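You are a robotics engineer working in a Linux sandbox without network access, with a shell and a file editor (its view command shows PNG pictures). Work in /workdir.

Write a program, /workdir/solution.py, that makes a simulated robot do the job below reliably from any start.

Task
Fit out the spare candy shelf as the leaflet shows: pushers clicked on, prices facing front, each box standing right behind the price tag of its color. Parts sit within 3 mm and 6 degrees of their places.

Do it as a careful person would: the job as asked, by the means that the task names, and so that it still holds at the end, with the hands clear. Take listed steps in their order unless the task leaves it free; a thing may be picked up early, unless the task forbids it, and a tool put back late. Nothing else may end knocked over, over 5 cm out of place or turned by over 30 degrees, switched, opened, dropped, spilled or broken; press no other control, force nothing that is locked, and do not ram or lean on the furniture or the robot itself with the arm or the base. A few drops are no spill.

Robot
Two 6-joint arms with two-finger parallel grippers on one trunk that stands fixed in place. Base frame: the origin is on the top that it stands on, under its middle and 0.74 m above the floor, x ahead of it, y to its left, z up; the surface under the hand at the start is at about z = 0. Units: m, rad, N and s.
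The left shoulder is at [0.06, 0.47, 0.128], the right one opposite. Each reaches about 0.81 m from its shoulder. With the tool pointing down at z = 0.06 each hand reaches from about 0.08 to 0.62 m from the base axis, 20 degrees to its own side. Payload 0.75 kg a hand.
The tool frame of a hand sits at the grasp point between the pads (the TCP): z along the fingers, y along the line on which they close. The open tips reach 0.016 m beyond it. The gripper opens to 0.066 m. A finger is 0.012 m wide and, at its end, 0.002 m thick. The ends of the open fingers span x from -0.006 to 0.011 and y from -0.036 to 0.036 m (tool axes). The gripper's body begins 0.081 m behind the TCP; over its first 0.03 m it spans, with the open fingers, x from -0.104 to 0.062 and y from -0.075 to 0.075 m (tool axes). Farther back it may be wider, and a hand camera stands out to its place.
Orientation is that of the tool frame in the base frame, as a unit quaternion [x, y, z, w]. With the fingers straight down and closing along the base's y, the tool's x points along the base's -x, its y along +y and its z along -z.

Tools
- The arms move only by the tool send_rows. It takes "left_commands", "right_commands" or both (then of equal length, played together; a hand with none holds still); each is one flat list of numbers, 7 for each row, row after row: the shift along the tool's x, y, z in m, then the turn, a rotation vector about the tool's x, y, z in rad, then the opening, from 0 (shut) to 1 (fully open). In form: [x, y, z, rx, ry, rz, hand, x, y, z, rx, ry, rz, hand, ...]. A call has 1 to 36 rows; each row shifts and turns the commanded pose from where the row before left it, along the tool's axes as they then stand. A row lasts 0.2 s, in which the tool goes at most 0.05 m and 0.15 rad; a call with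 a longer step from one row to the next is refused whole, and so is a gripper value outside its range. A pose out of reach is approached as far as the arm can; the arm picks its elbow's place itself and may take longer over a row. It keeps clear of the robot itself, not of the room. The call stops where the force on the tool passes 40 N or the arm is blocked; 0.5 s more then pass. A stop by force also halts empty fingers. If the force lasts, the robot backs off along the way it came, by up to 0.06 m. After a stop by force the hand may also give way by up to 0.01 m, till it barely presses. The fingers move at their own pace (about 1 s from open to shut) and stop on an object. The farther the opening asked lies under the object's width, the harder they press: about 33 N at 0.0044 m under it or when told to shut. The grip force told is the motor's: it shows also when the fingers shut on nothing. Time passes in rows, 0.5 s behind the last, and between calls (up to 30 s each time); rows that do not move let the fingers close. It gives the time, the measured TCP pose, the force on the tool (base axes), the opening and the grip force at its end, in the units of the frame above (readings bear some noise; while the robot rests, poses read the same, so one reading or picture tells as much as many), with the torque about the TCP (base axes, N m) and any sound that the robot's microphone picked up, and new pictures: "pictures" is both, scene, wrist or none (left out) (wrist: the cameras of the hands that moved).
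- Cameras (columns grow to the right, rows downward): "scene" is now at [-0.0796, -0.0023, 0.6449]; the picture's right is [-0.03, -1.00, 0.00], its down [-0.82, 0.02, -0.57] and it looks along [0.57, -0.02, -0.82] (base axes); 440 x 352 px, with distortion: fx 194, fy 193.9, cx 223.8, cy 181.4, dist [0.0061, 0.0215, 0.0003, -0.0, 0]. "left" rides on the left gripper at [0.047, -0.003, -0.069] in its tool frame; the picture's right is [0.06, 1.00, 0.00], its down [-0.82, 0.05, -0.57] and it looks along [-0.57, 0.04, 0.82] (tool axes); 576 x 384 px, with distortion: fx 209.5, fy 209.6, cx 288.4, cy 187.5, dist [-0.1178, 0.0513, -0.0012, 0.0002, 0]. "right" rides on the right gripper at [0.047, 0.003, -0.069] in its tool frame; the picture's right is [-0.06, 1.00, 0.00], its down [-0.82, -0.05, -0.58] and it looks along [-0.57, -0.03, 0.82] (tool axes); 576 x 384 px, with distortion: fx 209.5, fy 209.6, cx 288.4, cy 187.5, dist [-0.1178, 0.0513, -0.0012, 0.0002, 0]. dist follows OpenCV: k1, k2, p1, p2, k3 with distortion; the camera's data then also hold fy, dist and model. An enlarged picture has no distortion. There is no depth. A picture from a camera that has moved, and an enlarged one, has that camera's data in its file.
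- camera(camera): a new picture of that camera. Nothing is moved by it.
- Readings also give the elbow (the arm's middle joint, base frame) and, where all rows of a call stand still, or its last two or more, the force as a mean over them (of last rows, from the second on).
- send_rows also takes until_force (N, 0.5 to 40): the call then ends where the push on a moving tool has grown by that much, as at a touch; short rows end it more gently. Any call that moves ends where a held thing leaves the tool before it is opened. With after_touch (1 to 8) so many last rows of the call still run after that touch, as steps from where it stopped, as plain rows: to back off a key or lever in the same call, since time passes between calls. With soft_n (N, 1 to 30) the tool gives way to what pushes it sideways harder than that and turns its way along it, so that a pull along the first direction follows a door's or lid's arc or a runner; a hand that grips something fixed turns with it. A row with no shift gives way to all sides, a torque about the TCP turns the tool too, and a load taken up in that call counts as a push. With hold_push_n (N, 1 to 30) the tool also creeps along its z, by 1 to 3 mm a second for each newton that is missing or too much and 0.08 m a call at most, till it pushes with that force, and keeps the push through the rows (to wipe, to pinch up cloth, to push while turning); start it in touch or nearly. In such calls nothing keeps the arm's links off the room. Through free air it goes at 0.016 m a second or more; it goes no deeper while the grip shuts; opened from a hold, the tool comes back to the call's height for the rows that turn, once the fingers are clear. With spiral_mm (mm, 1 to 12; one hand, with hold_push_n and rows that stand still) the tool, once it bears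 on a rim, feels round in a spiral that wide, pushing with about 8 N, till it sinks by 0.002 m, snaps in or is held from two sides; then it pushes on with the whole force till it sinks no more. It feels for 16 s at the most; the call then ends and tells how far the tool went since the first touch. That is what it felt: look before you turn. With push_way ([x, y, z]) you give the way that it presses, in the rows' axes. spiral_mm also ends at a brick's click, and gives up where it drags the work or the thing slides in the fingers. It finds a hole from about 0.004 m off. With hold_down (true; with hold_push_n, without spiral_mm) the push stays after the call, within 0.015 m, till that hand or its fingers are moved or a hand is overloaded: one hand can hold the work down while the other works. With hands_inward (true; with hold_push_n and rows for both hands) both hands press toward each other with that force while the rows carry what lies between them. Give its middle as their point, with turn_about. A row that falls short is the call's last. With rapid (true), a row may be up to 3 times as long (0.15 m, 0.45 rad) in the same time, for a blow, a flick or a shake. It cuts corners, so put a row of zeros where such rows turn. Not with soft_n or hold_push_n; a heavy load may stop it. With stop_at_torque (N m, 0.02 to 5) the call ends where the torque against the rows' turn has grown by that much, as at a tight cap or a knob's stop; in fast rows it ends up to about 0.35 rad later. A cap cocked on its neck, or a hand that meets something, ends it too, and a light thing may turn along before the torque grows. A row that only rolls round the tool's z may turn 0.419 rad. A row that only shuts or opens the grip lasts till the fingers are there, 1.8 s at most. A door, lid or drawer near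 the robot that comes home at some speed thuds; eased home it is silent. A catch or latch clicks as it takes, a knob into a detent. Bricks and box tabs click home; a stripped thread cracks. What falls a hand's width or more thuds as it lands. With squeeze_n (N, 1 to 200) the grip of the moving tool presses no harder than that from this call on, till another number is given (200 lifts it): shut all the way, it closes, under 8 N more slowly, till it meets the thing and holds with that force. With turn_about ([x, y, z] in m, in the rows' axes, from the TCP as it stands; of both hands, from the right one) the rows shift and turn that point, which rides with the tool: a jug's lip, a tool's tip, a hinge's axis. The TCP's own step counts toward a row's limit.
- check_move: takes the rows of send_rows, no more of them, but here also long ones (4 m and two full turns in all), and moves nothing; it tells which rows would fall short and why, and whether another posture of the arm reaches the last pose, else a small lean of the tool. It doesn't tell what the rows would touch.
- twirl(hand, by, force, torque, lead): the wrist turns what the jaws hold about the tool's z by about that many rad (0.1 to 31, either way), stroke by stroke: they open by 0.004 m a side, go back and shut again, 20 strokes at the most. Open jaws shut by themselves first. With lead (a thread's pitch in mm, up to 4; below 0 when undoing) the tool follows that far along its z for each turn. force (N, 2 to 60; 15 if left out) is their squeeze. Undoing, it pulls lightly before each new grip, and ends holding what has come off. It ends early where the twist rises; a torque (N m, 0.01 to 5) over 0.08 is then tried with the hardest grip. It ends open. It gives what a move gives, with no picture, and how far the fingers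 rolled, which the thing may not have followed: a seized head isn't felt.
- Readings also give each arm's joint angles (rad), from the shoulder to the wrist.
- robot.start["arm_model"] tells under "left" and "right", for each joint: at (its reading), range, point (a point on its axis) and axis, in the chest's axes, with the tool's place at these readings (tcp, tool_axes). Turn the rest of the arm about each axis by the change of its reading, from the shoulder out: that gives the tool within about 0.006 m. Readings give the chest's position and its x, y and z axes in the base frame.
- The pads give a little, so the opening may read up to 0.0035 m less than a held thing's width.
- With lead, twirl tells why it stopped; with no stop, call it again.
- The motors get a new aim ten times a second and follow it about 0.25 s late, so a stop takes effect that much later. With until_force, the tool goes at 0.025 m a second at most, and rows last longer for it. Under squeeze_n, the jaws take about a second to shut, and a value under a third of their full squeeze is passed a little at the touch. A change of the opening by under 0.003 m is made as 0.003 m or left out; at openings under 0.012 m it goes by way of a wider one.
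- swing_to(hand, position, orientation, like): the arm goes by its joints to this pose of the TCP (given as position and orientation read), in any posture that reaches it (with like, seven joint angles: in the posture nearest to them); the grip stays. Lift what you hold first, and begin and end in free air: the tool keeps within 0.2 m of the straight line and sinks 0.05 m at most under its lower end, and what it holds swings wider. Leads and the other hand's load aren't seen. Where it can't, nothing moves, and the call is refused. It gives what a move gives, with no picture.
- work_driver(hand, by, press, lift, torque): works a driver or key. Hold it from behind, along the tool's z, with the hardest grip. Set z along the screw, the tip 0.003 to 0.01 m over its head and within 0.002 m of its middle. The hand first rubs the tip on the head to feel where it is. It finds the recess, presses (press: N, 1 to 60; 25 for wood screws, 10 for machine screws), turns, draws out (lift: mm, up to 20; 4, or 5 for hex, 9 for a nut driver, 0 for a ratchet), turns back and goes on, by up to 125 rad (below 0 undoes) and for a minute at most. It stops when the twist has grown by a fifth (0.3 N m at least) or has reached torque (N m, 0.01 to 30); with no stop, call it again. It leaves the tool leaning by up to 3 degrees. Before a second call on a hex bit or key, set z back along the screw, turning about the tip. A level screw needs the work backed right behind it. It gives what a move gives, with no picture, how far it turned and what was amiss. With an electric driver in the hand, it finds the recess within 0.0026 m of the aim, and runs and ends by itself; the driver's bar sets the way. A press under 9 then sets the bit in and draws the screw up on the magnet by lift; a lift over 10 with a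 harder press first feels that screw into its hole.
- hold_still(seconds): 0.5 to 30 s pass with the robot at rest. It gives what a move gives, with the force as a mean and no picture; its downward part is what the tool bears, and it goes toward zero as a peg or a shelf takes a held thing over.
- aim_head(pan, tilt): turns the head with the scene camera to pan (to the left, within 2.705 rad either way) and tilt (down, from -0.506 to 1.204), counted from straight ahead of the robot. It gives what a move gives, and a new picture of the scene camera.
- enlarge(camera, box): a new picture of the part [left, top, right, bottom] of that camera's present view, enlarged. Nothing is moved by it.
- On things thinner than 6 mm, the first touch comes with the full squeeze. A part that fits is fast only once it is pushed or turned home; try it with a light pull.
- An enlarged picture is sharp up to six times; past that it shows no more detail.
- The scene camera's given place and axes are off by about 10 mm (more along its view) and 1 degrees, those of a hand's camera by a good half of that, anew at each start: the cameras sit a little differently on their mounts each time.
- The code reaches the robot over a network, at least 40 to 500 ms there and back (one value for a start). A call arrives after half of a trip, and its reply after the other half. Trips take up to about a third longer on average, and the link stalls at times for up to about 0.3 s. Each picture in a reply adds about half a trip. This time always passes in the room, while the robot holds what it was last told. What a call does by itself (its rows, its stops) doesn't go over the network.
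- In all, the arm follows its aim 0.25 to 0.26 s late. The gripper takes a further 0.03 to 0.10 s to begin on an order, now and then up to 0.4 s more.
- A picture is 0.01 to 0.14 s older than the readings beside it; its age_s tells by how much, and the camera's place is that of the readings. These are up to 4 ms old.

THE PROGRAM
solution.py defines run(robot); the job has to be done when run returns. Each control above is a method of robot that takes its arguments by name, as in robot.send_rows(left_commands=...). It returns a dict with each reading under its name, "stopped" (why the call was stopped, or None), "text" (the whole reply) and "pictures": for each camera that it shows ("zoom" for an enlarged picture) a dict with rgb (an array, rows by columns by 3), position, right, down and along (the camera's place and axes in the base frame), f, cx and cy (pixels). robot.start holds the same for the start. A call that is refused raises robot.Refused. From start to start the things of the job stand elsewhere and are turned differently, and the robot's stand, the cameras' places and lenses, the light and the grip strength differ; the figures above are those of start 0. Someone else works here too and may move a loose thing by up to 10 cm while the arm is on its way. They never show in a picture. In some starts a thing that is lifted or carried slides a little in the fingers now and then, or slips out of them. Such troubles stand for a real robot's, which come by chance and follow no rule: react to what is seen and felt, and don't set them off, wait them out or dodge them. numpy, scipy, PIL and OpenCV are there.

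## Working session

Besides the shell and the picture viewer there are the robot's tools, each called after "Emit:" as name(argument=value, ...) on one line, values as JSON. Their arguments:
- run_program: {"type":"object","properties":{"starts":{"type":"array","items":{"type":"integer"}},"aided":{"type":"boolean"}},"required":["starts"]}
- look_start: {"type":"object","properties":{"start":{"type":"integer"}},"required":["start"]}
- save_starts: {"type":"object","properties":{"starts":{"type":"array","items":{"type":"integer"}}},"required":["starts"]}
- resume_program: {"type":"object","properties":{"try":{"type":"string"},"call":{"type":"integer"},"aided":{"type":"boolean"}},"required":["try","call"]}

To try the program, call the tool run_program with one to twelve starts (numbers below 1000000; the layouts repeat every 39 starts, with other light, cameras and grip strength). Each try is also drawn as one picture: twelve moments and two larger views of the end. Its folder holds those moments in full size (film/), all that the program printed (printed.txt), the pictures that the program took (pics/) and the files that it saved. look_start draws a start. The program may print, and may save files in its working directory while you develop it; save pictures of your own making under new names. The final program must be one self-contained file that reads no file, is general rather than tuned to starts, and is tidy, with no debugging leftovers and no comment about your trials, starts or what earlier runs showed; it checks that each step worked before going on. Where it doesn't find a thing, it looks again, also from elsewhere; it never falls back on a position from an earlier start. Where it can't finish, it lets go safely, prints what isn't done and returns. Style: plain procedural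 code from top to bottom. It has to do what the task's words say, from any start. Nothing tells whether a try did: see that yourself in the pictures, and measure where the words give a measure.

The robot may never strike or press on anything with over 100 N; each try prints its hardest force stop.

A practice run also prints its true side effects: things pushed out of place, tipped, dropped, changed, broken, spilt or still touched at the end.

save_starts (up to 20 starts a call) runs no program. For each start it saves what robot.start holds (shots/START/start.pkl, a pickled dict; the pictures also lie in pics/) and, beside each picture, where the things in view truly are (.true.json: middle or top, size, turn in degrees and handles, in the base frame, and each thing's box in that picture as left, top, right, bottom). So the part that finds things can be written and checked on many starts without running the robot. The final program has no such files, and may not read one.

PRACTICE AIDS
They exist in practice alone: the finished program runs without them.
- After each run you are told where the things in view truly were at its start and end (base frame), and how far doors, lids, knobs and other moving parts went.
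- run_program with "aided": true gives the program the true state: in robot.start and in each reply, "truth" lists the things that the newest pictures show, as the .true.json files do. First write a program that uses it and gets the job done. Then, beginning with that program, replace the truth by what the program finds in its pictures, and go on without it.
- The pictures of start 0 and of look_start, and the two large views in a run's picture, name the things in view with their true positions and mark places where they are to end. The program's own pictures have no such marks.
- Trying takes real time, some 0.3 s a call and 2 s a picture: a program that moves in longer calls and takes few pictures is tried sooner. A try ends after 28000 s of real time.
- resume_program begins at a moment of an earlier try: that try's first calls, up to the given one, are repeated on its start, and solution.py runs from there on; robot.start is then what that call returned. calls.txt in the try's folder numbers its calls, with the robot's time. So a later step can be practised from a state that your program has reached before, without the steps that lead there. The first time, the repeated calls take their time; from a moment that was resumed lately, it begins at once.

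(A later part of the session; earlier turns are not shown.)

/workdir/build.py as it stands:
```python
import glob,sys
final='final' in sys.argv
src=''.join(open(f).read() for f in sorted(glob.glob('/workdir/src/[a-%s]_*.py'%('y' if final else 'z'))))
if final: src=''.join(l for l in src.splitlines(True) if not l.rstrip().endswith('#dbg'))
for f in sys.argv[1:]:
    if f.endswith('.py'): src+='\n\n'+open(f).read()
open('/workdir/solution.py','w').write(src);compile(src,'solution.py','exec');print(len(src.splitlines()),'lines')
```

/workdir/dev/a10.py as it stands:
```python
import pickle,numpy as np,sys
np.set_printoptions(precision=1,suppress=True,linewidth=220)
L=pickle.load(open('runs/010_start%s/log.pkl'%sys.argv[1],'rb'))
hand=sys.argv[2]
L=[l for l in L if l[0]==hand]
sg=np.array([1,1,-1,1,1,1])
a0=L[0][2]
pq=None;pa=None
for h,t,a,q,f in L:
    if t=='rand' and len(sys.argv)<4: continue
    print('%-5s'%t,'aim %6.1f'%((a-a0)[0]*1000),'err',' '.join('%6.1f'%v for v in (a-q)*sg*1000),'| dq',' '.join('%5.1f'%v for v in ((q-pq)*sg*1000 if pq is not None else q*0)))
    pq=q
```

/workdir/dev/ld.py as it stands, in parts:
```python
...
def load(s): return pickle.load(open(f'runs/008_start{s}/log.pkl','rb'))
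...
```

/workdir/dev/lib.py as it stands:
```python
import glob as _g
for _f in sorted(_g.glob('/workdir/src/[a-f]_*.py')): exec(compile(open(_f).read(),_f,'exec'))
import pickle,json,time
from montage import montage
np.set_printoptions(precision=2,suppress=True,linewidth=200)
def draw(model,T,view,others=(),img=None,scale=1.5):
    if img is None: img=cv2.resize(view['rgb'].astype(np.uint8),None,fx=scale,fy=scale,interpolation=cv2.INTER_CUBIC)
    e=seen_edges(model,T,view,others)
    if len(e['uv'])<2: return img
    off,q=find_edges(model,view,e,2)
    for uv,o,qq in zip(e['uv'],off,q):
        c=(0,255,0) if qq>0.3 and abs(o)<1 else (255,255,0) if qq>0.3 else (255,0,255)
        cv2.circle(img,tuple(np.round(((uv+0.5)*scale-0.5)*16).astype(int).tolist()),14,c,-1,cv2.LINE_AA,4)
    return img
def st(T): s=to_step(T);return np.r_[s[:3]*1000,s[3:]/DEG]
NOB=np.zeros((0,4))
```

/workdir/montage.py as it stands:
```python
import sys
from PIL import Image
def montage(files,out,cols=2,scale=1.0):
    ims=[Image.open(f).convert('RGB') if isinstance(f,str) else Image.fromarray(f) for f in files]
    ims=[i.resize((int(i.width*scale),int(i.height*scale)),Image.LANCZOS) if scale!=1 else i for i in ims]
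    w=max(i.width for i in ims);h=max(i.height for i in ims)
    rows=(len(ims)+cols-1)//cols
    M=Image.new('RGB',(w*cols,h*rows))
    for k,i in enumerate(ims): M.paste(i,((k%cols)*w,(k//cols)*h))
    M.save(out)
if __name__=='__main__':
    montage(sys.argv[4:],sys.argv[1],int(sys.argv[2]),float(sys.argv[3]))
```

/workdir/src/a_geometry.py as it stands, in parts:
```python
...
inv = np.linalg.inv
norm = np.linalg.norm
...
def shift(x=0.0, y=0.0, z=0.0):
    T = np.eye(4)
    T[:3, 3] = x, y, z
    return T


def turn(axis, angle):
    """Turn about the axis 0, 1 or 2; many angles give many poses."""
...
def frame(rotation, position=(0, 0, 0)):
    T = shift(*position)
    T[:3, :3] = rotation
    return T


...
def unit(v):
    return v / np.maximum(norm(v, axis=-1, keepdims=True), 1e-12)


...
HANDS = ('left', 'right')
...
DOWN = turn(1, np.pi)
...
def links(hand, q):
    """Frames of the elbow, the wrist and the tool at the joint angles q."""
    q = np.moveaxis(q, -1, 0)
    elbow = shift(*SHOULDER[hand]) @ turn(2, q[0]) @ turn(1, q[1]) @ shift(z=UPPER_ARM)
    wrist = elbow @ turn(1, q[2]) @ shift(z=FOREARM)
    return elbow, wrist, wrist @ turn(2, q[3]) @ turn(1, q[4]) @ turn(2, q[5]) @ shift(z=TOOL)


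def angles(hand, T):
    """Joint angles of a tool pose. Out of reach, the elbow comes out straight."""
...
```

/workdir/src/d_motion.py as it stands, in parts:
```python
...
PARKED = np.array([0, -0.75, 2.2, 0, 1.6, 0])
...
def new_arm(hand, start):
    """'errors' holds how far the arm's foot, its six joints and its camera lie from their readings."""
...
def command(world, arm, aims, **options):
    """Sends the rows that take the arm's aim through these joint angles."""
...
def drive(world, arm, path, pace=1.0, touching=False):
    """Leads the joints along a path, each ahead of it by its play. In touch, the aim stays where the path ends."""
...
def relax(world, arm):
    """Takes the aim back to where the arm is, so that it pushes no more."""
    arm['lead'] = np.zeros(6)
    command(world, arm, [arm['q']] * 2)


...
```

```bash
cd /workdir && python3 dev/a10.py 0 right | cut -c1-110 | awk 'NR<=70 || NR>88'
```

```text
s1.5  aim    0.0 err    7.3   12.3   12.3  -12.9   -0.2    7.7 | dq   0.0   0.0   0.0  -0.0   0.0   0.0
s1.5  aim    1.5 err    8.7    7.4   11.1  -11.2    1.8    9.2 | dq   0.1   6.5   2.7  -0.1  -0.5   0.0
s1.5  aim    3.0 err    7.9    8.9   12.3   -9.9    3.2    7.4 | dq   2.3  -0.1   0.2   0.2   0.1   3.3
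s1.5  aim    4.5 err    7.3   10.1   13.7   -8.5    4.5    6.9 | dq   2.1   0.3   0.2   0.1   0.3   2.0
s1.5  aim    6.0 err    8.8   11.6   15.2   -7.0    6.0    8.4 | dq   0.0   0.0  -0.0   0.0   0.0   0.0
s1.5  aim    7.5 err    8.2   11.9   16.8   -5.4    7.3    6.3 | dq   2.1   1.2  -0.1  -0.0   0.1   3.6
s1.5  aim    9.0 err    9.9    8.7   13.0  -11.3    0.7    8.3 | dq  -0.1   4.7   5.3   7.4   8.1  -0.5
s1.5  aim   10.5 err   10.9   10.1   14.2   -9.8    2.4    8.2 | dq   0.5   0.1   0.2  -0.0  -0.2   1.6
s1.5  aim   12.0 err   10.2   10.7   15.6   -8.4    4.5    7.7 | dq   2.2   0.8   0.2   0.1  -0.6   2.1
s1.5  aim   13.5 err    9.2   12.7   15.4   -6.8    3.4    7.1 | dq   2.4  -0.5   1.7  -0.1   2.6   2.1
s1.5  aim   15.0 err    7.2   13.6   17.0   -5.3    5.3    5.4 | dq   3.6   0.6  -0.1  -0.0  -0.4   3.2
s1.5  aim   16.5 err    8.2    8.9   10.0  -11.9   -0.4    5.0 | dq   0.5   6.2   8.5   8.1   7.2   1.9
s1.5  aim   18.0 err    8.8    6.6   10.4  -10.3    1.2    4.8 | dq   0.9   3.8   1.0  -0.1  -0.1   1.7
s1.5  aim   19.5 err    6.3    6.3   10.4   -9.3    2.4    3.0 | dq   4.0   1.8   1.5   0.5   0.3   3.3
s1.5  aim   21.0 err    4.6    8.1   12.3   -7.8    4.1    2.2 | dq   3.2  -0.3  -0.4   0.0  -0.2   2.4
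s1.5  aim   22.5 err    3.7    9.8   13.4   -6.7    5.6    0.9 | dq   2.4  -0.2   0.4   0.4   0.0   2.8
s1.5  aim   24.0 err    5.2    5.3    9.5  -12.3    0.4    2.2 | dq  -0.0   6.0   5.4   7.1   6.7   0.1
s1.5  aim   25.5 err    6.6    5.2    9.6  -10.9    1.4    3.7 | dq   0.2   1.6   1.5   0.1   0.4   0.0
s1.5  aim   27.0 err    5.1    6.3   11.1   -9.2    3.2    2.9 | dq   3.0   0.4  -0.1  -0.2  -0.3   2.3
s1.5  aim   28.5 err    4.6    6.5   12.5   -7.7    4.7    2.4 | dq   2.0   1.3   0.1  -0.1   0.0   2.0
s1.5  aim   30.0 err    4.2    7.5   13.9   -6.5    8.5    1.2 | dq   1.9   0.5   0.1   0.3  -2.3   2.7
s1.5  aim   31.5 err    5.7    9.0   15.4   -5.0   10.0    2.7 | dq   0.0   0.0  -0.0   0.0   0.0   0.0
s1.5  aim   33.0 err    7.2    5.9   11.2  -10.4    3.7    4.6 | dq  -0.0   4.6   5.7   6.9   7.8  -0.4
s1.5  aim   34.5 err    7.1    6.8   11.6   -8.8    2.8    3.9 | dq   1.6   0.6   1.1  -0.1   2.4   2.2
s1.5  aim   33.0 err    5.7    5.3    8.3  -10.2    0.3    2.7 | dq  -0.1   0.0   1.8  -0.1   1.0  -0.3
s1.5  aim   31.5 err    4.2    3.5    6.4  -11.6   -2.9    1.2 | dq  -0.0   0.3   0.4  -0.1   1.7  -0.0
s1.5  aim   30.0 err    2.6    2.5    5.8  -12.8    3.8   -0.3 | dq   0.1  -0.6  -0.9  -0.3  -8.2   0.0
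s1.5  aim   28.5 err    1.0    0.9    4.1  -14.4    2.4   -1.8 | dq   0.1   0.1   0.2   0.1  -0.1   0.0
s1.5  aim   27.0 err   -0.5   -0.6    2.6  -15.9    0.9   -3.3 | dq   0.0   0.0  -0.0   0.0   0.0   0.0
s1.5  aim   25.5 err   -1.9   -2.2    1.1  -13.5    1.6   -5.0 | dq  -0.1   0.1  -0.0  -3.9  -2.2   0.2
s1.5  aim   24.0 err   -3.4   -4.0   -0.7  -14.9   -1.6   -6.5 | dq  -0.0   0.3   0.4  -0.1   1.7  -0.0
s1.5  aim   22.5 err   -4.0   -5.2   -1.8  -13.6   -2.9   -4.6 | dq  -0.9  -0.3  -0.4  -2.8  -0.1  -3.5
s1.5  aim   21.0 err   -5.2   -6.6   -2.0  -14.3    3.9   -4.5 | dq  -0.3  -0.1  -1.3  -0.8  -8.4  -1.6
s1.5  aim   19.5 err   -2.6   -8.4   -3.4  -16.1    2.6   -2.0 | dq  -4.1   0.4  -0.1   0.2  -0.2  -4.0
s1.5  aim   18.0 err   -4.7   -9.1   -1.5  -14.5    1.3   -3.8 | dq   0.6  -0.9  -3.3  -3.1  -0.2   0.3
s1.5  aim   16.5 err   -6.1  -10.6   -3.0  -16.1   -0.2   -4.6 | dq  -0.1   0.0  -0.0   0.1  -0.0  -0.7
s1.5  aim   15.0 err   -3.6  -12.4   -4.6  -17.5   -1.5   -2.1 | dq  -4.1   0.3   0.1  -0.1  -0.2  -4.0
s1.5  aim   13.5 err   -5.2  -13.8   -4.1  -13.7    3.9   -3.1 | dq   0.2  -0.1  -2.0  -5.3  -6.9  -0.5
s1.5  aim   12.0 err   -5.4  -11.2   -2.3  -14.8    2.0   -2.8 | dq  -1.3  -4.1  -3.3  -0.4   0.4  -1.8
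s1.5  aim   10.5 err   -5.5  -10.7   -2.8  -16.3    1.7   -3.5 | dq  -1.4  -2.0  -1.0   0.0  -1.2  -0.8
s1.5  aim    9.0 err   -4.8   -8.8   -1.4  -17.0    0.5   -3.0 | dq  -2.2  -3.5  -2.9  -0.8  -0.3  -2.0
s1.5  aim    7.5 err   -2.4  -10.5   -3.5  -18.3   -2.2    0.2 | dq  -3.9   0.2   0.6  -0.2   1.2  -4.7
s1.5  aim    6.0 err   -3.8   -5.5    1.1  -13.8    2.8   -0.8 | dq  -0.1  -6.5  -6.2  -5.9  -6.5  -0.5
s1.5  aim    4.5 err   -3.3   -6.3    1.3  -15.3    1.5   -0.3 | dq  -2.0  -0.7  -1.6  -0.0  -0.2  -2.0
s1.5  aim    3.0 err   -3.2   -6.9    1.4  -16.7    1.0    0.6 | dq  -1.6  -1.0  -1.6  -0.1  -1.0  -2.4
s1.5  aim    1.5 err   -2.3   -8.5   -0.7  -18.7   -0.2    1.4 | dq  -2.4   0.2   0.6   0.5  -0.3  -2.3
s1.5  aim    0.0 err   -0.9  -10.8   -1.7  -19.8   -1.4    2.2 | dq  -2.9   0.8  -0.5  -0.5  -0.4  -2.2
s1.5  aim   -1.5 err   -2.4  -11.3   -2.9  -11.7   -3.3    0.9 | dq  -0.0  -1.1  -0.2  -9.6   0.5  -0.3
s4    aim    2.5 err    1.8   -7.4    0.9   -7.8    0.8    4.7 | dq  -0.2   0.1   0.1   0.0  -0.1   0.2
s4    aim    6.5 err    6.0   -3.4    4.5   -8.5    4.0    1.5 | dq  -0.2   0.1   0.5   4.8   0.7   7.2
s4    aim   10.5 err    7.9    0.9    8.5   -9.3    7.7    2.5 | dq   2.1  -0.3  -0.1   4.8   0.3   3.0
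s4    aim   14.5 err    6.3    4.7   10.7  -11.2    2.8   -0.6 | dq   5.6   0.2   1.8   5.9   8.9   7.0
s4    aim   18.5 err    5.9    8.8   15.0   -8.1    5.1    0.2 | dq   4.4  -0.2  -0.2   0.9   1.7   3.3
s4    aim   22.5 err    5.4   12.3   18.3   -4.5    9.1    0.7 | dq   4.5   0.5   0.7   0.4  -0.0   3.4
s4    aim   26.5 err    7.9   10.2   16.0   -7.5    5.4    3.3 | dq   1.5   6.1   6.3   7.0   7.7   1.5
s4    aim   30.5 err    5.8   12.2   18.2   -3.5    9.4    1.9 | dq   6.1   2.0   1.8  -0.1   0.1   5.3
s4    aim   34.5 err    7.4    9.5   15.2   -6.4    5.5    3.4 | dq   2.4   6.7   7.0   7.0   7.8   2.6
s4    aim   38.5 err   10.1    5.7   11.0   -9.7    2.3    5.9 | dq   1.3   7.7   8.2   7.2   7.3   1.4
s4    aim   34.5 err    5.9    1.6    6.7  -12.9    8.5    1.9 | dq   0.2   0.1   0.3  -0.8 -10.3   0.1
s4    aim   30.5 err    2.1   -1.9    3.4  -17.5    6.0   -2.1 | dq  -0.1  -0.5  -0.6   0.6  -1.4  -0.1
s4    aim   26.5 err   -1.9   -6.1    7.9  -14.2   11.4    2.6 | dq  -0.1   0.2  -8.5  -7.2  -9.5  -8.6
s4    aim   22.5 err   -1.8   -9.9    3.8  -18.5    7.3    0.7 | dq  -4.1  -0.2   0.1   0.2   0.1  -2.1
s4    aim   18.5 err   -6.1  -13.7    0.1  -11.2    2.8   -3.5 | dq   0.3  -0.3  -0.4 -11.3   0.5   0.2
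s4    aim   14.5 err   -7.0  -12.6   -2.1   -9.5    2.1   -6.2 | dq  -3.1  -5.0  -1.8  -5.7  -3.2  -1.3
s4    aim   10.5 err   -6.3  -17.7   -6.3  -13.4   -0.6   -3.1 | dq  -4.7   1.1   0.2  -0.1  -1.3  -7.1
s4    aim    6.5 err   -8.7  -14.8   -3.7  -10.7    1.6   -5.6 | dq  -1.6  -7.0  -6.6  -6.7  -6.2  -1.5
s4    aim    2.5 err   -4.7  -18.6   -7.4  -14.8   -2.6   -2.3 | dq  -8.0  -0.2  -0.3   0.1   0.2  -7.3
s4    aim   -1.5 err   -5.3  -14.2   -3.6  -12.9    0.1   -1.3 | dq  -3.3  -8.3  -7.8  -5.9  -6.8  -5.0
s10   aim    8.5 err    5.1   -4.5    5.6   -8.2    8.9    1.6 | dq  -0.5   0.3   0.8   5.4   1.2   7.1
s10   aim   18.5 err    4.0    5.3   12.5   -6.2    5.0    1.7 | dq  11.1   0.2   3.1   8.0  13.9   9.9
back  aim  -46.5 err   -4.2  -13.7   -6.2  -15.6    0.8   -6.9 | dq -46.4 -45.7 -44.0 -43.3 -47.1 -40.1
come  aim   -1.5 err    7.7   10.7   12.3  -11.8    2.6    9.5 | dq  33.1  20.5  26.5  41.2  43.2  28.6
back  aim  -46.5 err   -4.5  -12.2   -4.5  -17.8   -1.1   -4.5 | dq -32.8 -22.1 -28.2 -39.0 -41.4 -31.1
come  aim   -1.0 err    2.1    7.0   12.1  -12.3    4.6   -2.1 | dq  38.9  26.3  28.9  39.9  39.8  43.1
back  aim  -46.5 err   -7.2  -15.8   -8.2  -14.5   -1.0   -9.3 | dq -36.2 -22.8 -25.3 -43.3 -39.9 -38.3
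come  aim   -0.5 err    3.8    5.8    9.3  -11.7    0.9    6.8 | dq  35.0  24.5  28.5  43.2  44.1  30.0
back  aim  -46.5 err   -2.0   -8.6   -0.9  -15.5    1.2   -2.8 | dq -40.2 -31.6 -35.8 -42.3 -46.3 -36.5
come  aim    0.0 err    7.9    9.7    9.7  -12.7   -1.7    4.5 | dq  36.7  28.2  35.9  43.7  49.3  39.3
back  aim  -46.5 err   -5.3   -6.7    4.2  -12.9    4.5   -5.8 | dq -33.3 -30.1 -41.0 -46.3 -52.6 -36.2
come  aim    0.5 err    4.3   11.8   19.9   -7.8   11.0    0.6 | dq  37.4  28.5  31.3  41.9  40.5  40.6
back  aim  -46.5 err   -7.6  -15.5   -5.0  -14.7    2.8   -9.2 | dq -35.1 -19.7 -22.1 -40.1 -38.8 -37.2
come  aim    1.0 err    8.5   13.7   19.9  -10.6    8.0    5.3 | dq  31.4  18.3  22.6  43.4  42.3  33.1
rest  aim    1.6 err    4.3   -5.4    2.0   -8.7    5.3    4.3 | dq   4.8  24.1  13.4  -1.0   7.3  -9.5
rest  aim    1.6 err    4.3   -5.4    2.0   -8.7    5.3    4.3 | dq   0.0   0.0  -0.0   0.0   0.0   0.0
rest  aim    1.6 err    4.3   -5.4    2.0   -8.7    5.3    4.3 | dq   0.0   0.0  -0.0   0.0   0.0   0.0
```

```bash
cd /workdir && head -c 1500 runs/010_start0/calls.txt; cat > dev/a10b.py <<'EOF'
exec(open('dev/lib.py').read())
import sys
np.set_printoptions(precision=1,suppress=True,linewidth=220)
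L=pickle.load(open('runs/010_start%s/log.pkl'%sys.argv[1],'rb'))
hand=sys.argv[2]
L=[l for l in L if l[0]==hand]
pT=None
def d(A,B): return np.r_[(B[:3,3]-A[:3,3])*1000,Rotation.from_matrix(B[:3,:3]@A[:3,:3].T).as_rotvec()*1000]
for h,t,a,q,f in L[:68]:
    A=links(hand,a)[2];T=links(hand,q)[2]
    if pT is not None: print('%-5s'%t,'cmd',' '.join('%4.1f'%v for v in d(pA,A)),'| moved',' '.join('%5.1f'%v for v in d(pT,T)),'| err',' '.join('%5.1f'%v for v in d(T,A)),'|',f)
    pT=T;pA=A
EOF
python3 dev/a10b.py 0 right
```

```text
1 4.5 s send_rows
2 8.3 s send_rows
3 13.7 s send_rows
4 15.1 s send_rows
5 16.6 s send_rows
6 18.0 s send_rows
7 19.4 s send_rows
8 20.8 s send_rows
9 22.2 s send_rows
10 23.6 s send_rows
11 25.0 s send_rows
12 26.4 s send_rows
13 27.9 s send_rows
14 29.3 s send_rows
15 30.7 s send_rows
16 32.1 s send_rows
17 33.5 s send_rows
18 34.9 s send_rows
19 36.3 s send_rows
20 37.8 s send_rows
21 39.2 s send_rows
22 40.6 s send_rows
23 42.0 s send_rows
24 43.4 s send_rows
25 44.8 s send_rows
26 46.3 s send_rows
27 47.7 s send_rows
28 49.1 s send_rows
29 50.5 s send_rows
30 51.9 s send_rows
31 53.3 s send_rows
32 54.8 s send_rows
33 56.2 s send_rows
34 57.6 s send_rows
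35 59.0 s send_rows
36 60.4 s send_rows
37 61.8 s send_rows
38 63.2 s send_rows
39 64.6 s send_rows
40 66.0 s send_rows
41 67.5 s send_rows
42 68.9 s send_rows
43 70.3 s send_rows
44 71.7 s send_rows
45 73.1 s send_rows
46 74.5 s send_rows
47 76.0 s send_rows
48 77.4 s send_rows
49 78.8 s send_rows
50 80.2 s send_rows
51 81.6 s send_rows
52 83.0 s send_rows
53 84.5 s send_rows
54 85.9 s send_rows
55 87.3 s send_rows
56 88.7 s send_rows
57 90.1 s send_rows
58 91.5 s send_rows
59 92.9 s send_rows
60 94.3 s send_rows
61 95.8 s send_rows
62 97.2 s send_rows
63 98.6 s send_rows
64 100.0 s send_rows
65 101.4 s send_rows
66 102.8 s send_rows
67 104.2 s send_rows
68 105.7 s send_rows
69 107.1 s send_rows
70 108.5 s send_rows
71 109.9 s send_rows
72 111.3 s send_rows
73 112.7 s send_rows
74 114.2 s send_rows
75 115.6 s send_rowss1.5  cmd -0.6  0.6 -0.2 -0.3  2.0 -0.3 | moved   0.6   0.8  -1.8  -2.7   1.9   0.1 | err   0.6   3.0   0.3  -5.1 -10.2   1.7 | [-3.1, -6.3, -2.2]
s1.5  cmd -0.6  0.6 -0.2 -0.3  2.0 -0.3 | moved  -0.7   0.6   0.1   0.3  -0.1  -1.0 | err   0.7   3.0   0.0  -5.7  -8.1   2.4 | [-3.0, -4.0, -1.9]
s1.5  cmd -0.6  0.6 -0.2 -0.3  2.0 -0.3 | moved  -0.7   0.5  -0.1  -0.3   0.3   0.1 | err   0.7   3.1  -0.0  -5.7  -6.4   2.1 | [-2.9, -4.9, -1.8]
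s1.5  cmd -0.6  0.6 -0.2 -0.3  2.0 -0.3 | moved   0.0   0.0   0.0   0.0   0.0   0.0 | err   0.1   3.8  -0.2  -6.0  -4.3   1.7 | [-3.3, -4.5, -1.0]
s1.5  cmd -0.6  0.6 -0.2 -0.3  2.0 -0.3 | moved  -0.7   0.5  -0.5  -1.2   0.7  -1.5 | err   0.1   3.9   0.1  -5.2  -3.0   2.9 | [-3.1, -4.3, -1.2]
s1.5  cmd -0.6  0.6 -0.2 -0.3  2.0 -0.3 | moved  -1.2   0.7  -0.3  -1.7  10.3  -1.3 | err   0.7   3.8   0.3  -3.8 -11.3   3.8 | [-2.4, -5.0, -2.0]
s1.5  cmd -0.6  0.6 -0.2 -0.4  2.0 -0.3 | moved  -0.1   0.2   0.0   0.1  -0.2  -1.0 | err   0.1   4.3   0.1  -4.3  -9.1   4.6 | [-1.8, -3.6, -0.5]
s1.5  cmd -0.7  0.6 -0.2 -0.4  2.0 -0.3 | moved  -0.6   0.7  -0.3  -0.0   0.1   0.1 | err   0.1   4.2   0.2  -4.7  -7.1   4.1 | [-3.6, -5.5, -2.3]
s1.5  cmd -0.7  0.6 -0.2 -0.4  2.0 -0.3 | moved  -0.8   0.5   0.7  -0.4   0.1   0.3 | err   0.2   4.3  -0.6  -4.6  -5.2   3.5 | [-3.8, -6.1, -2.4]
s1.5  cmd -0.7  0.6 -0.2 -0.4  2.0 -0.3 | moved  -1.1   0.9  -0.3  -0.4   0.1   0.4 | err   0.7   4.1  -0.5  -4.6  -3.3   2.8 | [-2.8, -6.2, -1.8]
s1.5  cmd -0.7  0.6 -0.2 -0.4  2.0 -0.3 | moved  -0.9   1.8   0.0   0.7   9.2  -3.1 | err   0.9   2.9  -0.7  -5.7 -10.5   5.6 | [-3.6, -5.3, -2.1]
s1.5  cmd -0.7  0.6 -0.2 -0.4  2.0 -0.3 | moved  -0.0   0.5  -1.2  -2.2   1.4  -0.8 | err   0.3   3.0   0.3  -3.8  -9.9   6.1 | [-3.5, -5.9, -2.1]
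s1.5  cmd -0.7  0.6 -0.2 -0.4  2.0 -0.3 | moved  -1.2   1.3  -0.3  -0.3   0.7   0.6 | err   0.8   2.4   0.5  -3.9  -8.6   5.2 | [-3.7, -6.9, -1.5]
s1.5  cmd -0.7  0.6 -0.2 -0.4  2.0 -0.3 | moved  -1.1   0.7   0.0   0.1  -0.2   0.9 | err   1.2   2.3   0.3  -4.4  -6.4   4.0 | [-2.3, -4.8, -1.2]
s1.5  cmd -0.7  0.6 -0.2 -0.4  2.0 -0.3 | moved  -0.8   0.7   0.2   0.6  -0.1  -0.5 | err   1.4   2.2  -0.1  -5.4  -4.3   4.2 | [-2.7, -5.1, -1.6]
s1.5  cmd -0.7  0.6 -0.2 -0.4  2.0 -0.3 | moved  -1.0   1.0  -0.8  -1.9   9.9  -1.6 | err   1.7   1.9   0.6  -3.9 -12.2   5.5 | [-4.2, -6.1, -2.1]
s1.5  cmd -0.7  0.6 -0.2 -0.4  2.0 -0.3 | moved   0.1   0.3  -0.2  -0.4   0.4   0.1 | err   0.9   2.2   0.6  -3.9 -10.5   5.1 | [-3.6, -6.7, -2.0]
s1.5  cmd -0.7  0.6 -0.2 -0.4  2.0 -0.3 | moved  -0.9   0.7  -0.2  -0.4  -0.1   0.7 | err   1.2   2.1   0.6  -4.0  -8.4   4.1 | [-2.1, -5.4, -0.2]
s1.5  cmd -0.7  0.6 -0.2 -0.4  2.0 -0.3 | moved  -0.6   0.5  -0.5  -1.1   0.6  -0.0 | err   1.1   2.2   1.0  -3.3  -7.0   3.8 | [-3.3, -6.2, -1.6]
s1.5  cmd -0.7  0.6 -0.2 -0.4  2.0 -0.3 | moved  -0.4   0.9  -0.2   1.6  -1.0  -0.8 | err   0.9   1.9   1.0  -5.4  -4.0   4.3 | [-3.0, -5.0, -0.8]
s1.5  cmd -0.7  0.6 -0.2 -0.4  2.0 -0.3 | moved   0.0   0.0   0.0   0.0   0.0   0.0 | err   0.2   2.6   0.8  -5.8  -2.0   4.0 | [-2.0, -5.2, -0.7]
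s1.5  cmd -0.7  0.6 -0.2 -0.4  2.0 -0.3 | moved  -1.1   0.8  -0.1  -1.5   9.4  -1.0 | err   0.6   2.3   0.8  -4.7  -9.5   4.7 | [-3.1, -6.9, -2.8]
s1.5  cmd -0.7  0.6 -0.2 -0.4  2.0 -0.3 | moved  -0.6   0.2   0.1  -1.6   0.9  -0.5 | err   0.5   2.8   0.5  -3.5  -8.3   5.0 | [-4.0, -6.4, -1.7]
s1.5  cmd  0.7 -0.6  0.2  0.4 -2.0  0.3 | moved   0.2   0.2   0.5   0.6  -0.5   0.3 | err   1.0   1.9   0.2  -3.7  -9.8   5.0 | [-4.5, -6.9, -1.6]
s1.5  cmd  0.7 -0.6  0.2  0.4 -2.0  0.3 | moved  -0.1  -0.2   0.0  -1.4   0.9   0.0 | err   1.8   1.5   0.4  -1.8 -12.7   5.3 | [-3.5, -5.0, -2.3]
s1.5  cmd  0.7 -0.6  0.2  0.4 -2.0  0.3 | moved   0.8   1.1  -0.1   6.3  -4.8  -0.0 | err   1.7  -0.2   0.6  -7.7  -9.9   5.5 | [-0.2, -0.3, 0.0]
s1.5  cmd  0.7 -0.6  0.2  0.4 -2.0  0.3 | moved  -0.0   0.1   0.0   0.2  -0.1   0.1 | err   2.3  -0.9   0.8  -7.4 -11.9   5.8 | [-1.1, -0.7, 0.5]
s1.5  cmd  0.7 -0.6  0.2  0.4 -2.0  0.3 | moved   0.0   0.0   0.0   0.0   0.0   0.0 | err   3.0  -1.5   1.0  -7.0 -13.9   6.1 | [-0.9, 0.8, 0.6]
s1.5  cmd  0.7 -0.6  0.2  0.4 -2.0  0.3 | moved   0.9  -0.1  -0.1  -0.5  -4.3   0.5 | err   2.8  -2.0   1.2  -6.1 -11.6   5.8 | [1.4, 1.0, 1.2]
s1.5  cmd  0.7 -0.6  0.2  0.4 -2.0  0.3 | moved  -0.1  -0.2   0.0  -1.4   0.9  -0.0 | err   3.5  -2.5   1.4  -4.3 -14.5   6.1 | [-1.2, -1.5, -0.9]
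s1.5  cmd  0.7 -0.6  0.2  0.4 -2.0  0.3 | moved   0.7  -0.6   0.0  -1.4  -2.1   3.1 | err   3.5  -2.5   1.5  -2.4 -14.4   3.3 | [-0.2, -0.8, 0.2]
s1.5  cmd  0.7 -0.6  0.2  0.4 -2.0  0.3 | moved   1.0   0.9  -0.4   5.4  -4.7   1.4 | err   3.2  -4.0   2.1  -7.5 -11.7   2.2 | [3.0, 5.8, 1.1]
s1.5  cmd  0.7 -0.6  0.2  0.4 -2.0  0.3 | moved   1.3  -0.9  -0.2   0.0   0.5  -0.1 | err   2.5  -3.7   2.5  -7.1 -14.2   2.6 | [2.2, 3.8, 0.3]
s1.5  cmd  0.7 -0.6  0.2  0.4 -2.0  0.3 | moved  -0.2  -0.9  -0.6  -3.6  -1.2   0.9 | err   3.4  -3.5   3.2  -3.1 -15.0   2.0 | [4.0, 5.5, 0.1]
s1.5  cmd  0.7 -0.6  0.2  0.4 -2.0  0.3 | moved   0.0  -0.0  -0.0   0.1   0.1   0.6 | err   4.0  -4.1   3.4  -2.8 -17.1   1.7 | [2.5, 3.8, -0.3]
s1.5  cmd  0.7 -0.6  0.2  0.4 -2.0  0.3 | moved   1.4  -0.9  -0.1   0.1   0.1  -0.0 | err   3.3  -3.8   3.7  -2.5 -19.2   2.1 | [2.8, 4.3, 0.5]
s1.5  cmd  0.7 -0.6  0.2  0.4 -2.0  0.3 | moved   1.3   0.1  -0.6   1.0  -7.1   1.7 | err   2.6  -4.5   4.4  -3.1 -14.1   0.6 | [4.2, 7.8, 0.8]
s1.5  cmd  0.7 -0.6  0.2  0.4 -2.0  0.3 | moved  -0.1  -1.2   0.7   0.1  -0.4   0.5 | err   3.4  -4.0   3.9  -2.8 -15.7   0.4 | [4.2, 6.8, 1.1]
s1.5  cmd  0.7 -0.6  0.2  0.4 -2.0  0.3 | moved   0.4  -0.4   0.5   1.8  -1.2  -0.6 | err   3.6  -4.2   3.6  -4.2 -16.5   1.3 | [3.5, 6.7, 0.8]
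s1.5  cmd  0.6 -0.6  0.2  0.4 -2.0  0.3 | moved   0.4  -1.2   0.6   0.3  -1.1  -0.0 | err   3.9  -3.6   3.2  -4.2 -17.4   1.6 | [4.2, 7.2, 0.2]
s1.5  cmd  0.6 -0.6  0.2  0.3 -2.0  0.3 | moved   1.3  -1.0   0.1  -0.6   0.4   0.8 | err   3.2  -3.3   3.2  -3.2 -19.8   1.1 | [3.9, 6.4, 0.6]
s1.5  cmd  0.6 -0.6  0.2  0.3 -2.0  0.3 | moved   0.7  -1.1   0.8   2.1  -8.7   1.7 | err   3.2  -2.8   2.6  -4.9 -13.1  -0.2 | [3.8, 6.7, 0.9]
s1.5  cmd  0.6 -0.6  0.2  0.3 -2.0  0.3 | moved   0.4  -0.8  -0.2  -0.6   0.5   0.0 | err   3.4  -2.7   3.0  -4.0 -15.7   0.1 | [4.7, 7.2, 0.7]
s1.5  cmd  0.6 -0.6  0.2  0.3 -2.0  0.3 | moved   0.4  -0.6  -0.1   0.2  -0.2   0.8 | err   3.7  -2.7   3.2  -3.9 -17.5  -0.4 | [3.1, 5.4, 0.5]
s1.5  cmd  0.6 -0.6  0.2  0.3 -2.0  0.3 | moved   0.8  -0.3   0.1   0.9   0.1  -0.2 | err   3.5  -3.0   3.3  -4.4 -19.6   0.1 | [2.2, 3.4, -1.1]
s1.5  cmd  0.6 -0.6  0.2  0.3 -2.0  0.3 | moved   1.0  -0.8  -0.5  -1.0   0.3  -0.6 | err   3.2  -2.9   3.9  -3.1 -21.9   1.0 | [3.1, 5.9, 1.5]
s1.5  cmd  0.6 -0.6  0.2  0.3 -2.0  0.3 | moved   1.4  -1.3   0.4  -5.3  -7.7   2.2 | err   2.4  -2.2   3.7   2.5 -16.2  -0.9 | [4.2, 5.3, 0.3]
s4    cmd -1.7  1.7 -0.5 -0.9  5.4 -0.9 | moved   0.1  -0.0   0.0   0.1  -0.1  -0.4 | err   0.6  -0.5   3.3   1.5 -10.7  -1.3 | [3.1, 3.2, -1.0]
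s4    cmd -1.7  1.7 -0.5 -0.9  5.4 -0.9 | moved  -0.7   0.5   0.1   2.5   3.7  -8.5 | err  -0.4   0.7   2.7  -1.9  -9.1   6.2 | [1.7, 1.6, -0.1]
s4    cmd -1.7  1.7 -0.4 -0.9  5.4 -0.9 | moved  -1.5   1.0   0.1   2.7   3.7  -1.9 | err  -0.7   1.4   2.2  -5.5  -7.4   7.2 | [1.3, 0.3, -1.2]
s4    cmd -1.7  1.7 -0.4 -1.0  5.4 -0.9 | moved  -3.5   1.0   0.5  -2.6   8.8  -2.7 | err   1.1   2.1   1.2  -3.8 -10.8   9.1 | [-2.2, -4.1, -1.5]
s4    cmd -1.8  1.7 -0.4 -1.0  5.4 -0.8 | moved  -1.8   0.8   0.0  -1.0   1.6   1.0 | err   1.2   2.9   0.8  -3.8  -7.1   7.3 | [-3.1, -5.2, -1.4]
s4    cmd -1.8  1.7 -0.4 -1.1  5.4 -0.8 | moved  -1.4   1.3  -0.0   0.3   0.1   1.0 | err   0.8   3.4   0.3  -5.2  -1.8   5.5 | [-3.1, -6.4, -1.3]
s4    cmd -1.8  1.7 -0.4 -1.1  5.3 -0.8 | moved  -1.5   1.3  -0.6  -2.2  10.0  -1.4 | err   0.5   3.7   0.5  -4.0  -6.4   6.2 | [-2.9, -5.9, -2.2]
s4    cmd -1.8  1.6 -0.4 -1.1  5.3 -0.8 | moved  -1.7   1.8  -0.3  -0.4  -0.1   0.8 | err   0.4   3.5   0.4  -4.7  -1.0   4.6 | [-2.4, -5.5, -1.2]
s4    cmd -1.8  1.6 -0.4 -1.2  5.3 -0.8 | moved  -1.7   1.7  -0.6  -2.3   9.8  -1.5 | err   0.3   3.5   0.5  -3.6  -5.4   5.4 | [-4.4, -5.4, -1.9]
s4    cmd -1.8  1.6 -0.4 -1.2  5.3 -0.8 | moved  -1.1   1.8  -0.7  -1.5   9.7  -1.5 | err  -0.4   3.3   0.8  -3.2  -9.7   6.2 | [-3.6, -6.6, -0.9]
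s4    cmd  1.8 -1.6  0.4  1.2 -5.3  0.8 | moved   1.3   1.7  -0.1   8.1  -6.6   0.0 | err   0.1  -0.0   1.3 -10.1  -8.5   6.8 | [1.8, 1.4, 0.7]
s4    cmd  1.8 -1.6  0.4  1.2 -5.3  0.8 | moved   0.0   0.1  -0.0   1.4  -0.3  -0.2 | err   1.9  -1.8   1.8 -10.3 -13.5   7.7 | [1.1, 2.4, 0.6]
s4    cmd  1.8 -1.6  0.4  1.1 -5.3  0.8 | moved   1.0  -1.1  -2.6  -3.1  -6.0   9.9 | err   2.7  -2.3   4.8  -6.0 -12.9  -1.5 | [4.3, 6.4, 1.1]
s4    cmd  1.8 -1.7  0.4  1.1 -5.3  0.8 | moved   1.3  -0.9   0.1   0.3   0.2  -2.0 | err   3.2  -3.1   5.1  -5.3 -18.4   1.3 | [2.7, 4.3, -0.2]
s4    cmd  1.8 -1.7  0.4  1.1 -5.4  0.8 | moved   1.6  -1.4  -0.0  -6.9  -8.7   2.5 | err   3.3  -3.4   5.6   2.7 -15.1  -0.3 | [2.5, 5.2, 0.1]
s4    cmd  1.8 -1.7  0.4  1.0 -5.4  0.8 | moved   2.0  -1.3   1.5   2.1  -8.2  -0.6 | err   3.1  -3.8   4.5   1.6 -12.3   1.1 | [3.8, 7.5, 1.2]
s4    cmd  1.7 -1.7  0.4  1.0 -5.4  0.9 | moved   1.8  -0.8  -0.4   0.5  -0.0   2.4 | err   3.1  -4.6   5.4   2.1 -17.6  -0.5 | [2.9, 6.1, 1.8]
s4    cmd  1.7 -1.7  0.4  0.9 -5.4  0.9 | moved   1.2  -1.7   0.9   1.5  -9.1   1.3 | err   3.6  -4.6   4.9   1.6 -13.8  -0.9 | [3.1, 5.4, -0.8]
s4    cmd  1.7 -1.7  0.5  0.9 -5.4  0.9 | moved   2.5  -2.0  -0.0  -0.1   0.5  -0.7 | err   2.8  -4.3   5.4   2.5 -19.7   0.7 | [4.1, 7.2, 0.7]
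s4    cmd  1.7 -1.7  0.5  0.9 -5.4  0.9 | moved   1.5  -2.2   1.1   2.5  -8.8   3.0 | err   3.0  -3.8   4.7   0.9 -16.3  -1.4 | [4.5, 7.6, 1.3]
```

```bash
cd /workdir && cat > dev/a10c.py <<'EOF'
exec(open('dev/lib.py').read())
import sys
np.set_printoptions(precision=1,suppress=True,linewidth=220)
sg=np.array([1,1,-1,1,1,1])
def sim(L,hand,tol,ticks,phase):
    A=[links(hand,l[2])[2] for l in L]
    d=Rotation.from_matrix(A[1][:3,:3]@A[0][:3,:3].T).as_rotvec()
    Re=Rotation.from_rotvec(-unit(d)*phase)*Rotation.from_matrix(A[0][:3,:3])
    out=[]
    for i,l in enumerate(L):
        if i:
            n=6 if l[1]=='ramp' else 3 if l[1]=='come' else 1
            R0=Rotation.from_matrix(A[i-1][:3,:3]);w=(Rotation.from_matrix(A[i][:3,:3])*R0.inv()).as_rotvec()
            for f in np.arange(1,n*ticks+1)/(n*ticks):
                R=Rotation.from_rotvec(w*f)*R0
                if (R*Re.inv()).magnitude()>tol: Re=R
        out.append(angles(hand,frame(Re.as_matrix(),A[i][:3,3])))
    return np.array(out)
for s in (0,13,5):
  for hand in HANDS:
    L=[l for l in pickle.load(open('runs/010_start%s/log.pkl'%s,'rb')) if l[0]==hand]
    T=[links(hand,l[3])[2] for l in L]
    mv=np.array([Rotation.from_matrix(b[:3,:3]@a[:3,:3].T).magnitude() for a,b in zip(T,T[1:])])*1000
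    print(s,hand,'s1.5:',' '.join('%d'%round(v) for v in mv[:23]),'/',' '.join('%d'%round(v) for v in mv[23:47]),'| s4',' '.join('%d'%round(v) for v in mv[47:57]),'/',' '.join('%d'%round(v) for v in mv[57:67]))
    A=[links(hand,l[2])[2] for l in L]
    print('   step',Rotation.from_matrix(A[1][:3,:3]@A[0][:3,:3].T).magnitude()*1000,norm(A[1][:3,3]-A[0][:3,3])*1000)
EOF
python3 dev/a10c.py
```

```text
0 left s1.5: 9 0 0 6 2 1 2 6 4 2 13 1 2 7 1 2 2 5 1 2 10 3 5 / 3 2 3 2 11 0 2 2 2 10 3 2 3 2 9 2 2 2 7 3 1 2 2 12 | s4 7 5 7 3 8 6 8 16 5 6 / 2 9 3 9 6 8 2 6 8 11
   step 2.2744027583662514 1.1639669376927815
0 right s1.5: 3 1 0 0 2 10 1 0 1 1 10 3 1 1 1 10 1 1 1 2 0 10 2 / 1 2 8 0 0 4 2 4 7 1 4 1 0 7 1 2 1 1 9 1 1 1 1 10 | s4 0 10 5 10 2 1 10 1 10 10 / 10 1 12 2 11 9 2 9 1 10
   step 2.069562666187523 0.9221742625630045
13 left s1.5: 1 5 2 0 3 2 7 4 0 3 1 4 1 4 1 5 1 1 9 2 3 1 2 / 1 1 7 0 2 1 9 0 3 2 2 7 2 3 2 3 1 0 3 8 2 1 1 8 | s4 9 2 9 6 4 2 9 4 12 4 / 3 6 4 11 2 3 4 7 12 8
   step 2.2972092154345947 1.1747060842604675
13 right s1.5: 1 0 3 11 1 0 3 4 2 12 0 1 1 3 2 2 10 1 1 2 0 11 1 / 0 1 0 10 0 3 7 0 3 0 7 1 0 10 0 0 2 2 1 11 0 2 2 12 | s4 8 3 9 4 4 10 1 10 2 11 / 0 11 5 1 11 1 10 1 11 1
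   step 2.0873195611219666 0.9293780062556978
5 left s1.5: 0 0 2 5 1 2 3 1 6 0 2 9 4 2 12 0 3 1 3 1 4 1 3 / 0 1 1 1 2 12 2 4 1 2 3 3 1 2 1 2 1 7 2 2 1 7 0 11 | s4 8 9 4 5 9 4 3 10 12 4 / 2 0 10 7 3 10 3 8 6 8
   step 2.2926940781600886 1.1768415920067201
5 right s1.5: 1 0 1 7 10 0 2 2 0 10 1 3 1 0 7 0 2 0 10 0 1 8 2 / 0 0 0 5 7 0 1 1 0 4 2 1 14 1 0 1 3 1 1 1 8 11 0 0 | s4 4 0 10 4 8 9 1 9 9 2 / 0 9 6 1 8 2 4 10 2 1
   step 2.077939976318706 0.9238413379772826
```

```bash
cd /workdir && cat > dev/e6.py <<'EOF'
def run(robot):
    world = dict(robot=robot, arms={hand: new_arm(hand, robot.start) for hand in HANDS}, shelf=None, leaflet=None, parts=[])
    for arm in world['arms'].values():
        drive(world, arm, [arm['q'], PARKED])
    LOG=[]
    h='right';T=shift(0.3,-0.15,0.16)@DOWN@turn(2,1.0)
    arm=world['arms'][h];q=angles(h,T)
    drive(world,arm,[arm['q'],q]);relax(world,arm)
    def go(tag,a,n=1,still=8):
        r=command(world,arm,np.r_[np.linspace(arm['aim'],a,n+1)[1:],[a]*still])
        LOG.append((tag,arm['aim'].copy(),arm['q'].copy(),{k:v for k,v in r.items() if k.startswith(h)}))
    def cart(tag,dp,dr,**k):
        A=links(h,arm['aim'])[2]
        go(tag,angles(h,frame(cv2.Rodrigues(np.array(dr,float))[0]@A[:3,:3],A[:3,3]+dp)),**k)
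    O=np.zeros(3)
    for d,n in ((1,14),(-1,28),(1,14)):
        for k in range(n): cart('pitch',O,Y*d*0.001)
    relax(world,arm)
    for d,n in ((1,15),(-1,30),(1,15)):
        for k in range(n): cart('z0.1',Z*d*0.0001,O)
    for name,ax in zip('xyz',np.eye(3)):
        for d in (1,-1):
            for k in range(36): cart(name+'0.4',ax*d*0.0004,O,still=3)
    for j in range(6):
        relax(world,arm)
        for d in (1,-1):
            for k in range(24): go('j%d'%(j+1),arm['aim']+np.eye(6)[j]*d*0.0015,still=3)
    drive(world,arm,[arm['q'],PARKED])
    pickle.dump(LOG,open('log.pkl','wb'))
EOF
python3 build.py dev/e6.py
```

```text
1412 lines
```

Emit:
run_program(starts=[0])

```text
start 0: the program ran to its end; ended at 1144 s after 632 calls; force stops 0; side effects: none; picture: runs/011_start0/film.png
truly, at the start (base frame, m): lane divider middle [0.346, 0.325, 0.033], turned -89.0 degrees; lane divider middle [0.347, 0.27, 0.033], turned -89.0 degrees; red price tag middle [0.466, -0.322, 0.023], turned -99.0 degrees; raisin box middle [0.363, -0.413, 0.05], turned -99.0 degrees; green price tag middle [0.292, -0.296, 0.023], turned -99.0 degrees; mint box middle [0.45, -0.426, 0.05], turned -99.0 degrees; yellow price tag middle [0.379, -0.309, 0.023], turned -99.0 degrees; fruit chew box middle [0.291, -0.398, 0.05], turned -178.0 degrees; lane pusher middle [0.258, 0.188, 0.036], turned -89.0 degrees; lane pusher middle [0.324, 0.195, 0.022], turned 79.0 degrees; lane pusher middle [0.434, 0.191, 0.036], turned -89.0 degrees; spare candy shelf middle [0.365, -0.052, 0.03], turned -89.0 degrees; divider tray middle [0.347, 0.245, 0.009], turned -89.0 degrees; candy tray middle [0.37, -0.364, 0.007], turned -99.0 degrees; candy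 shelf leaflet middle [0.595, 0.251, 0.133], turned -89.0 degrees
truly, at the end (base frame, m): lane divider middle [0.346, 0.325, 0.033], turned -89.0 degrees; lane divider middle [0.347, 0.27, 0.033], turned -89.0 degrees; red price tag middle [0.466, -0.322, 0.023], turned -99.0 degrees; raisin box middle [0.363, -0.413, 0.05], turned -99.0 degrees; green price tag middle [0.292, -0.296, 0.023], turned -99.0 degrees; mint box middle [0.45, -0.426, 0.05], turned -99.0 degrees; yellow price tag middle [0.379, -0.309, 0.023], turned -99.0 degrees; fruit chew box middle [0.291, -0.398, 0.05], turned -178.0 degrees; lane pusher middle [0.258, 0.188, 0.036], turned -89.0 degrees; lane pusher middle [0.324, 0.195, 0.022], turned 79.0 degrees; lane pusher middle [0.434, 0.191, 0.036], turned -89.0 degrees; candy tray middle [0.37, -0.364, 0.007], turned -99.0 degrees; divider tray middle [0.347, 0.245, 0.009], turned -89.0 degrees
```

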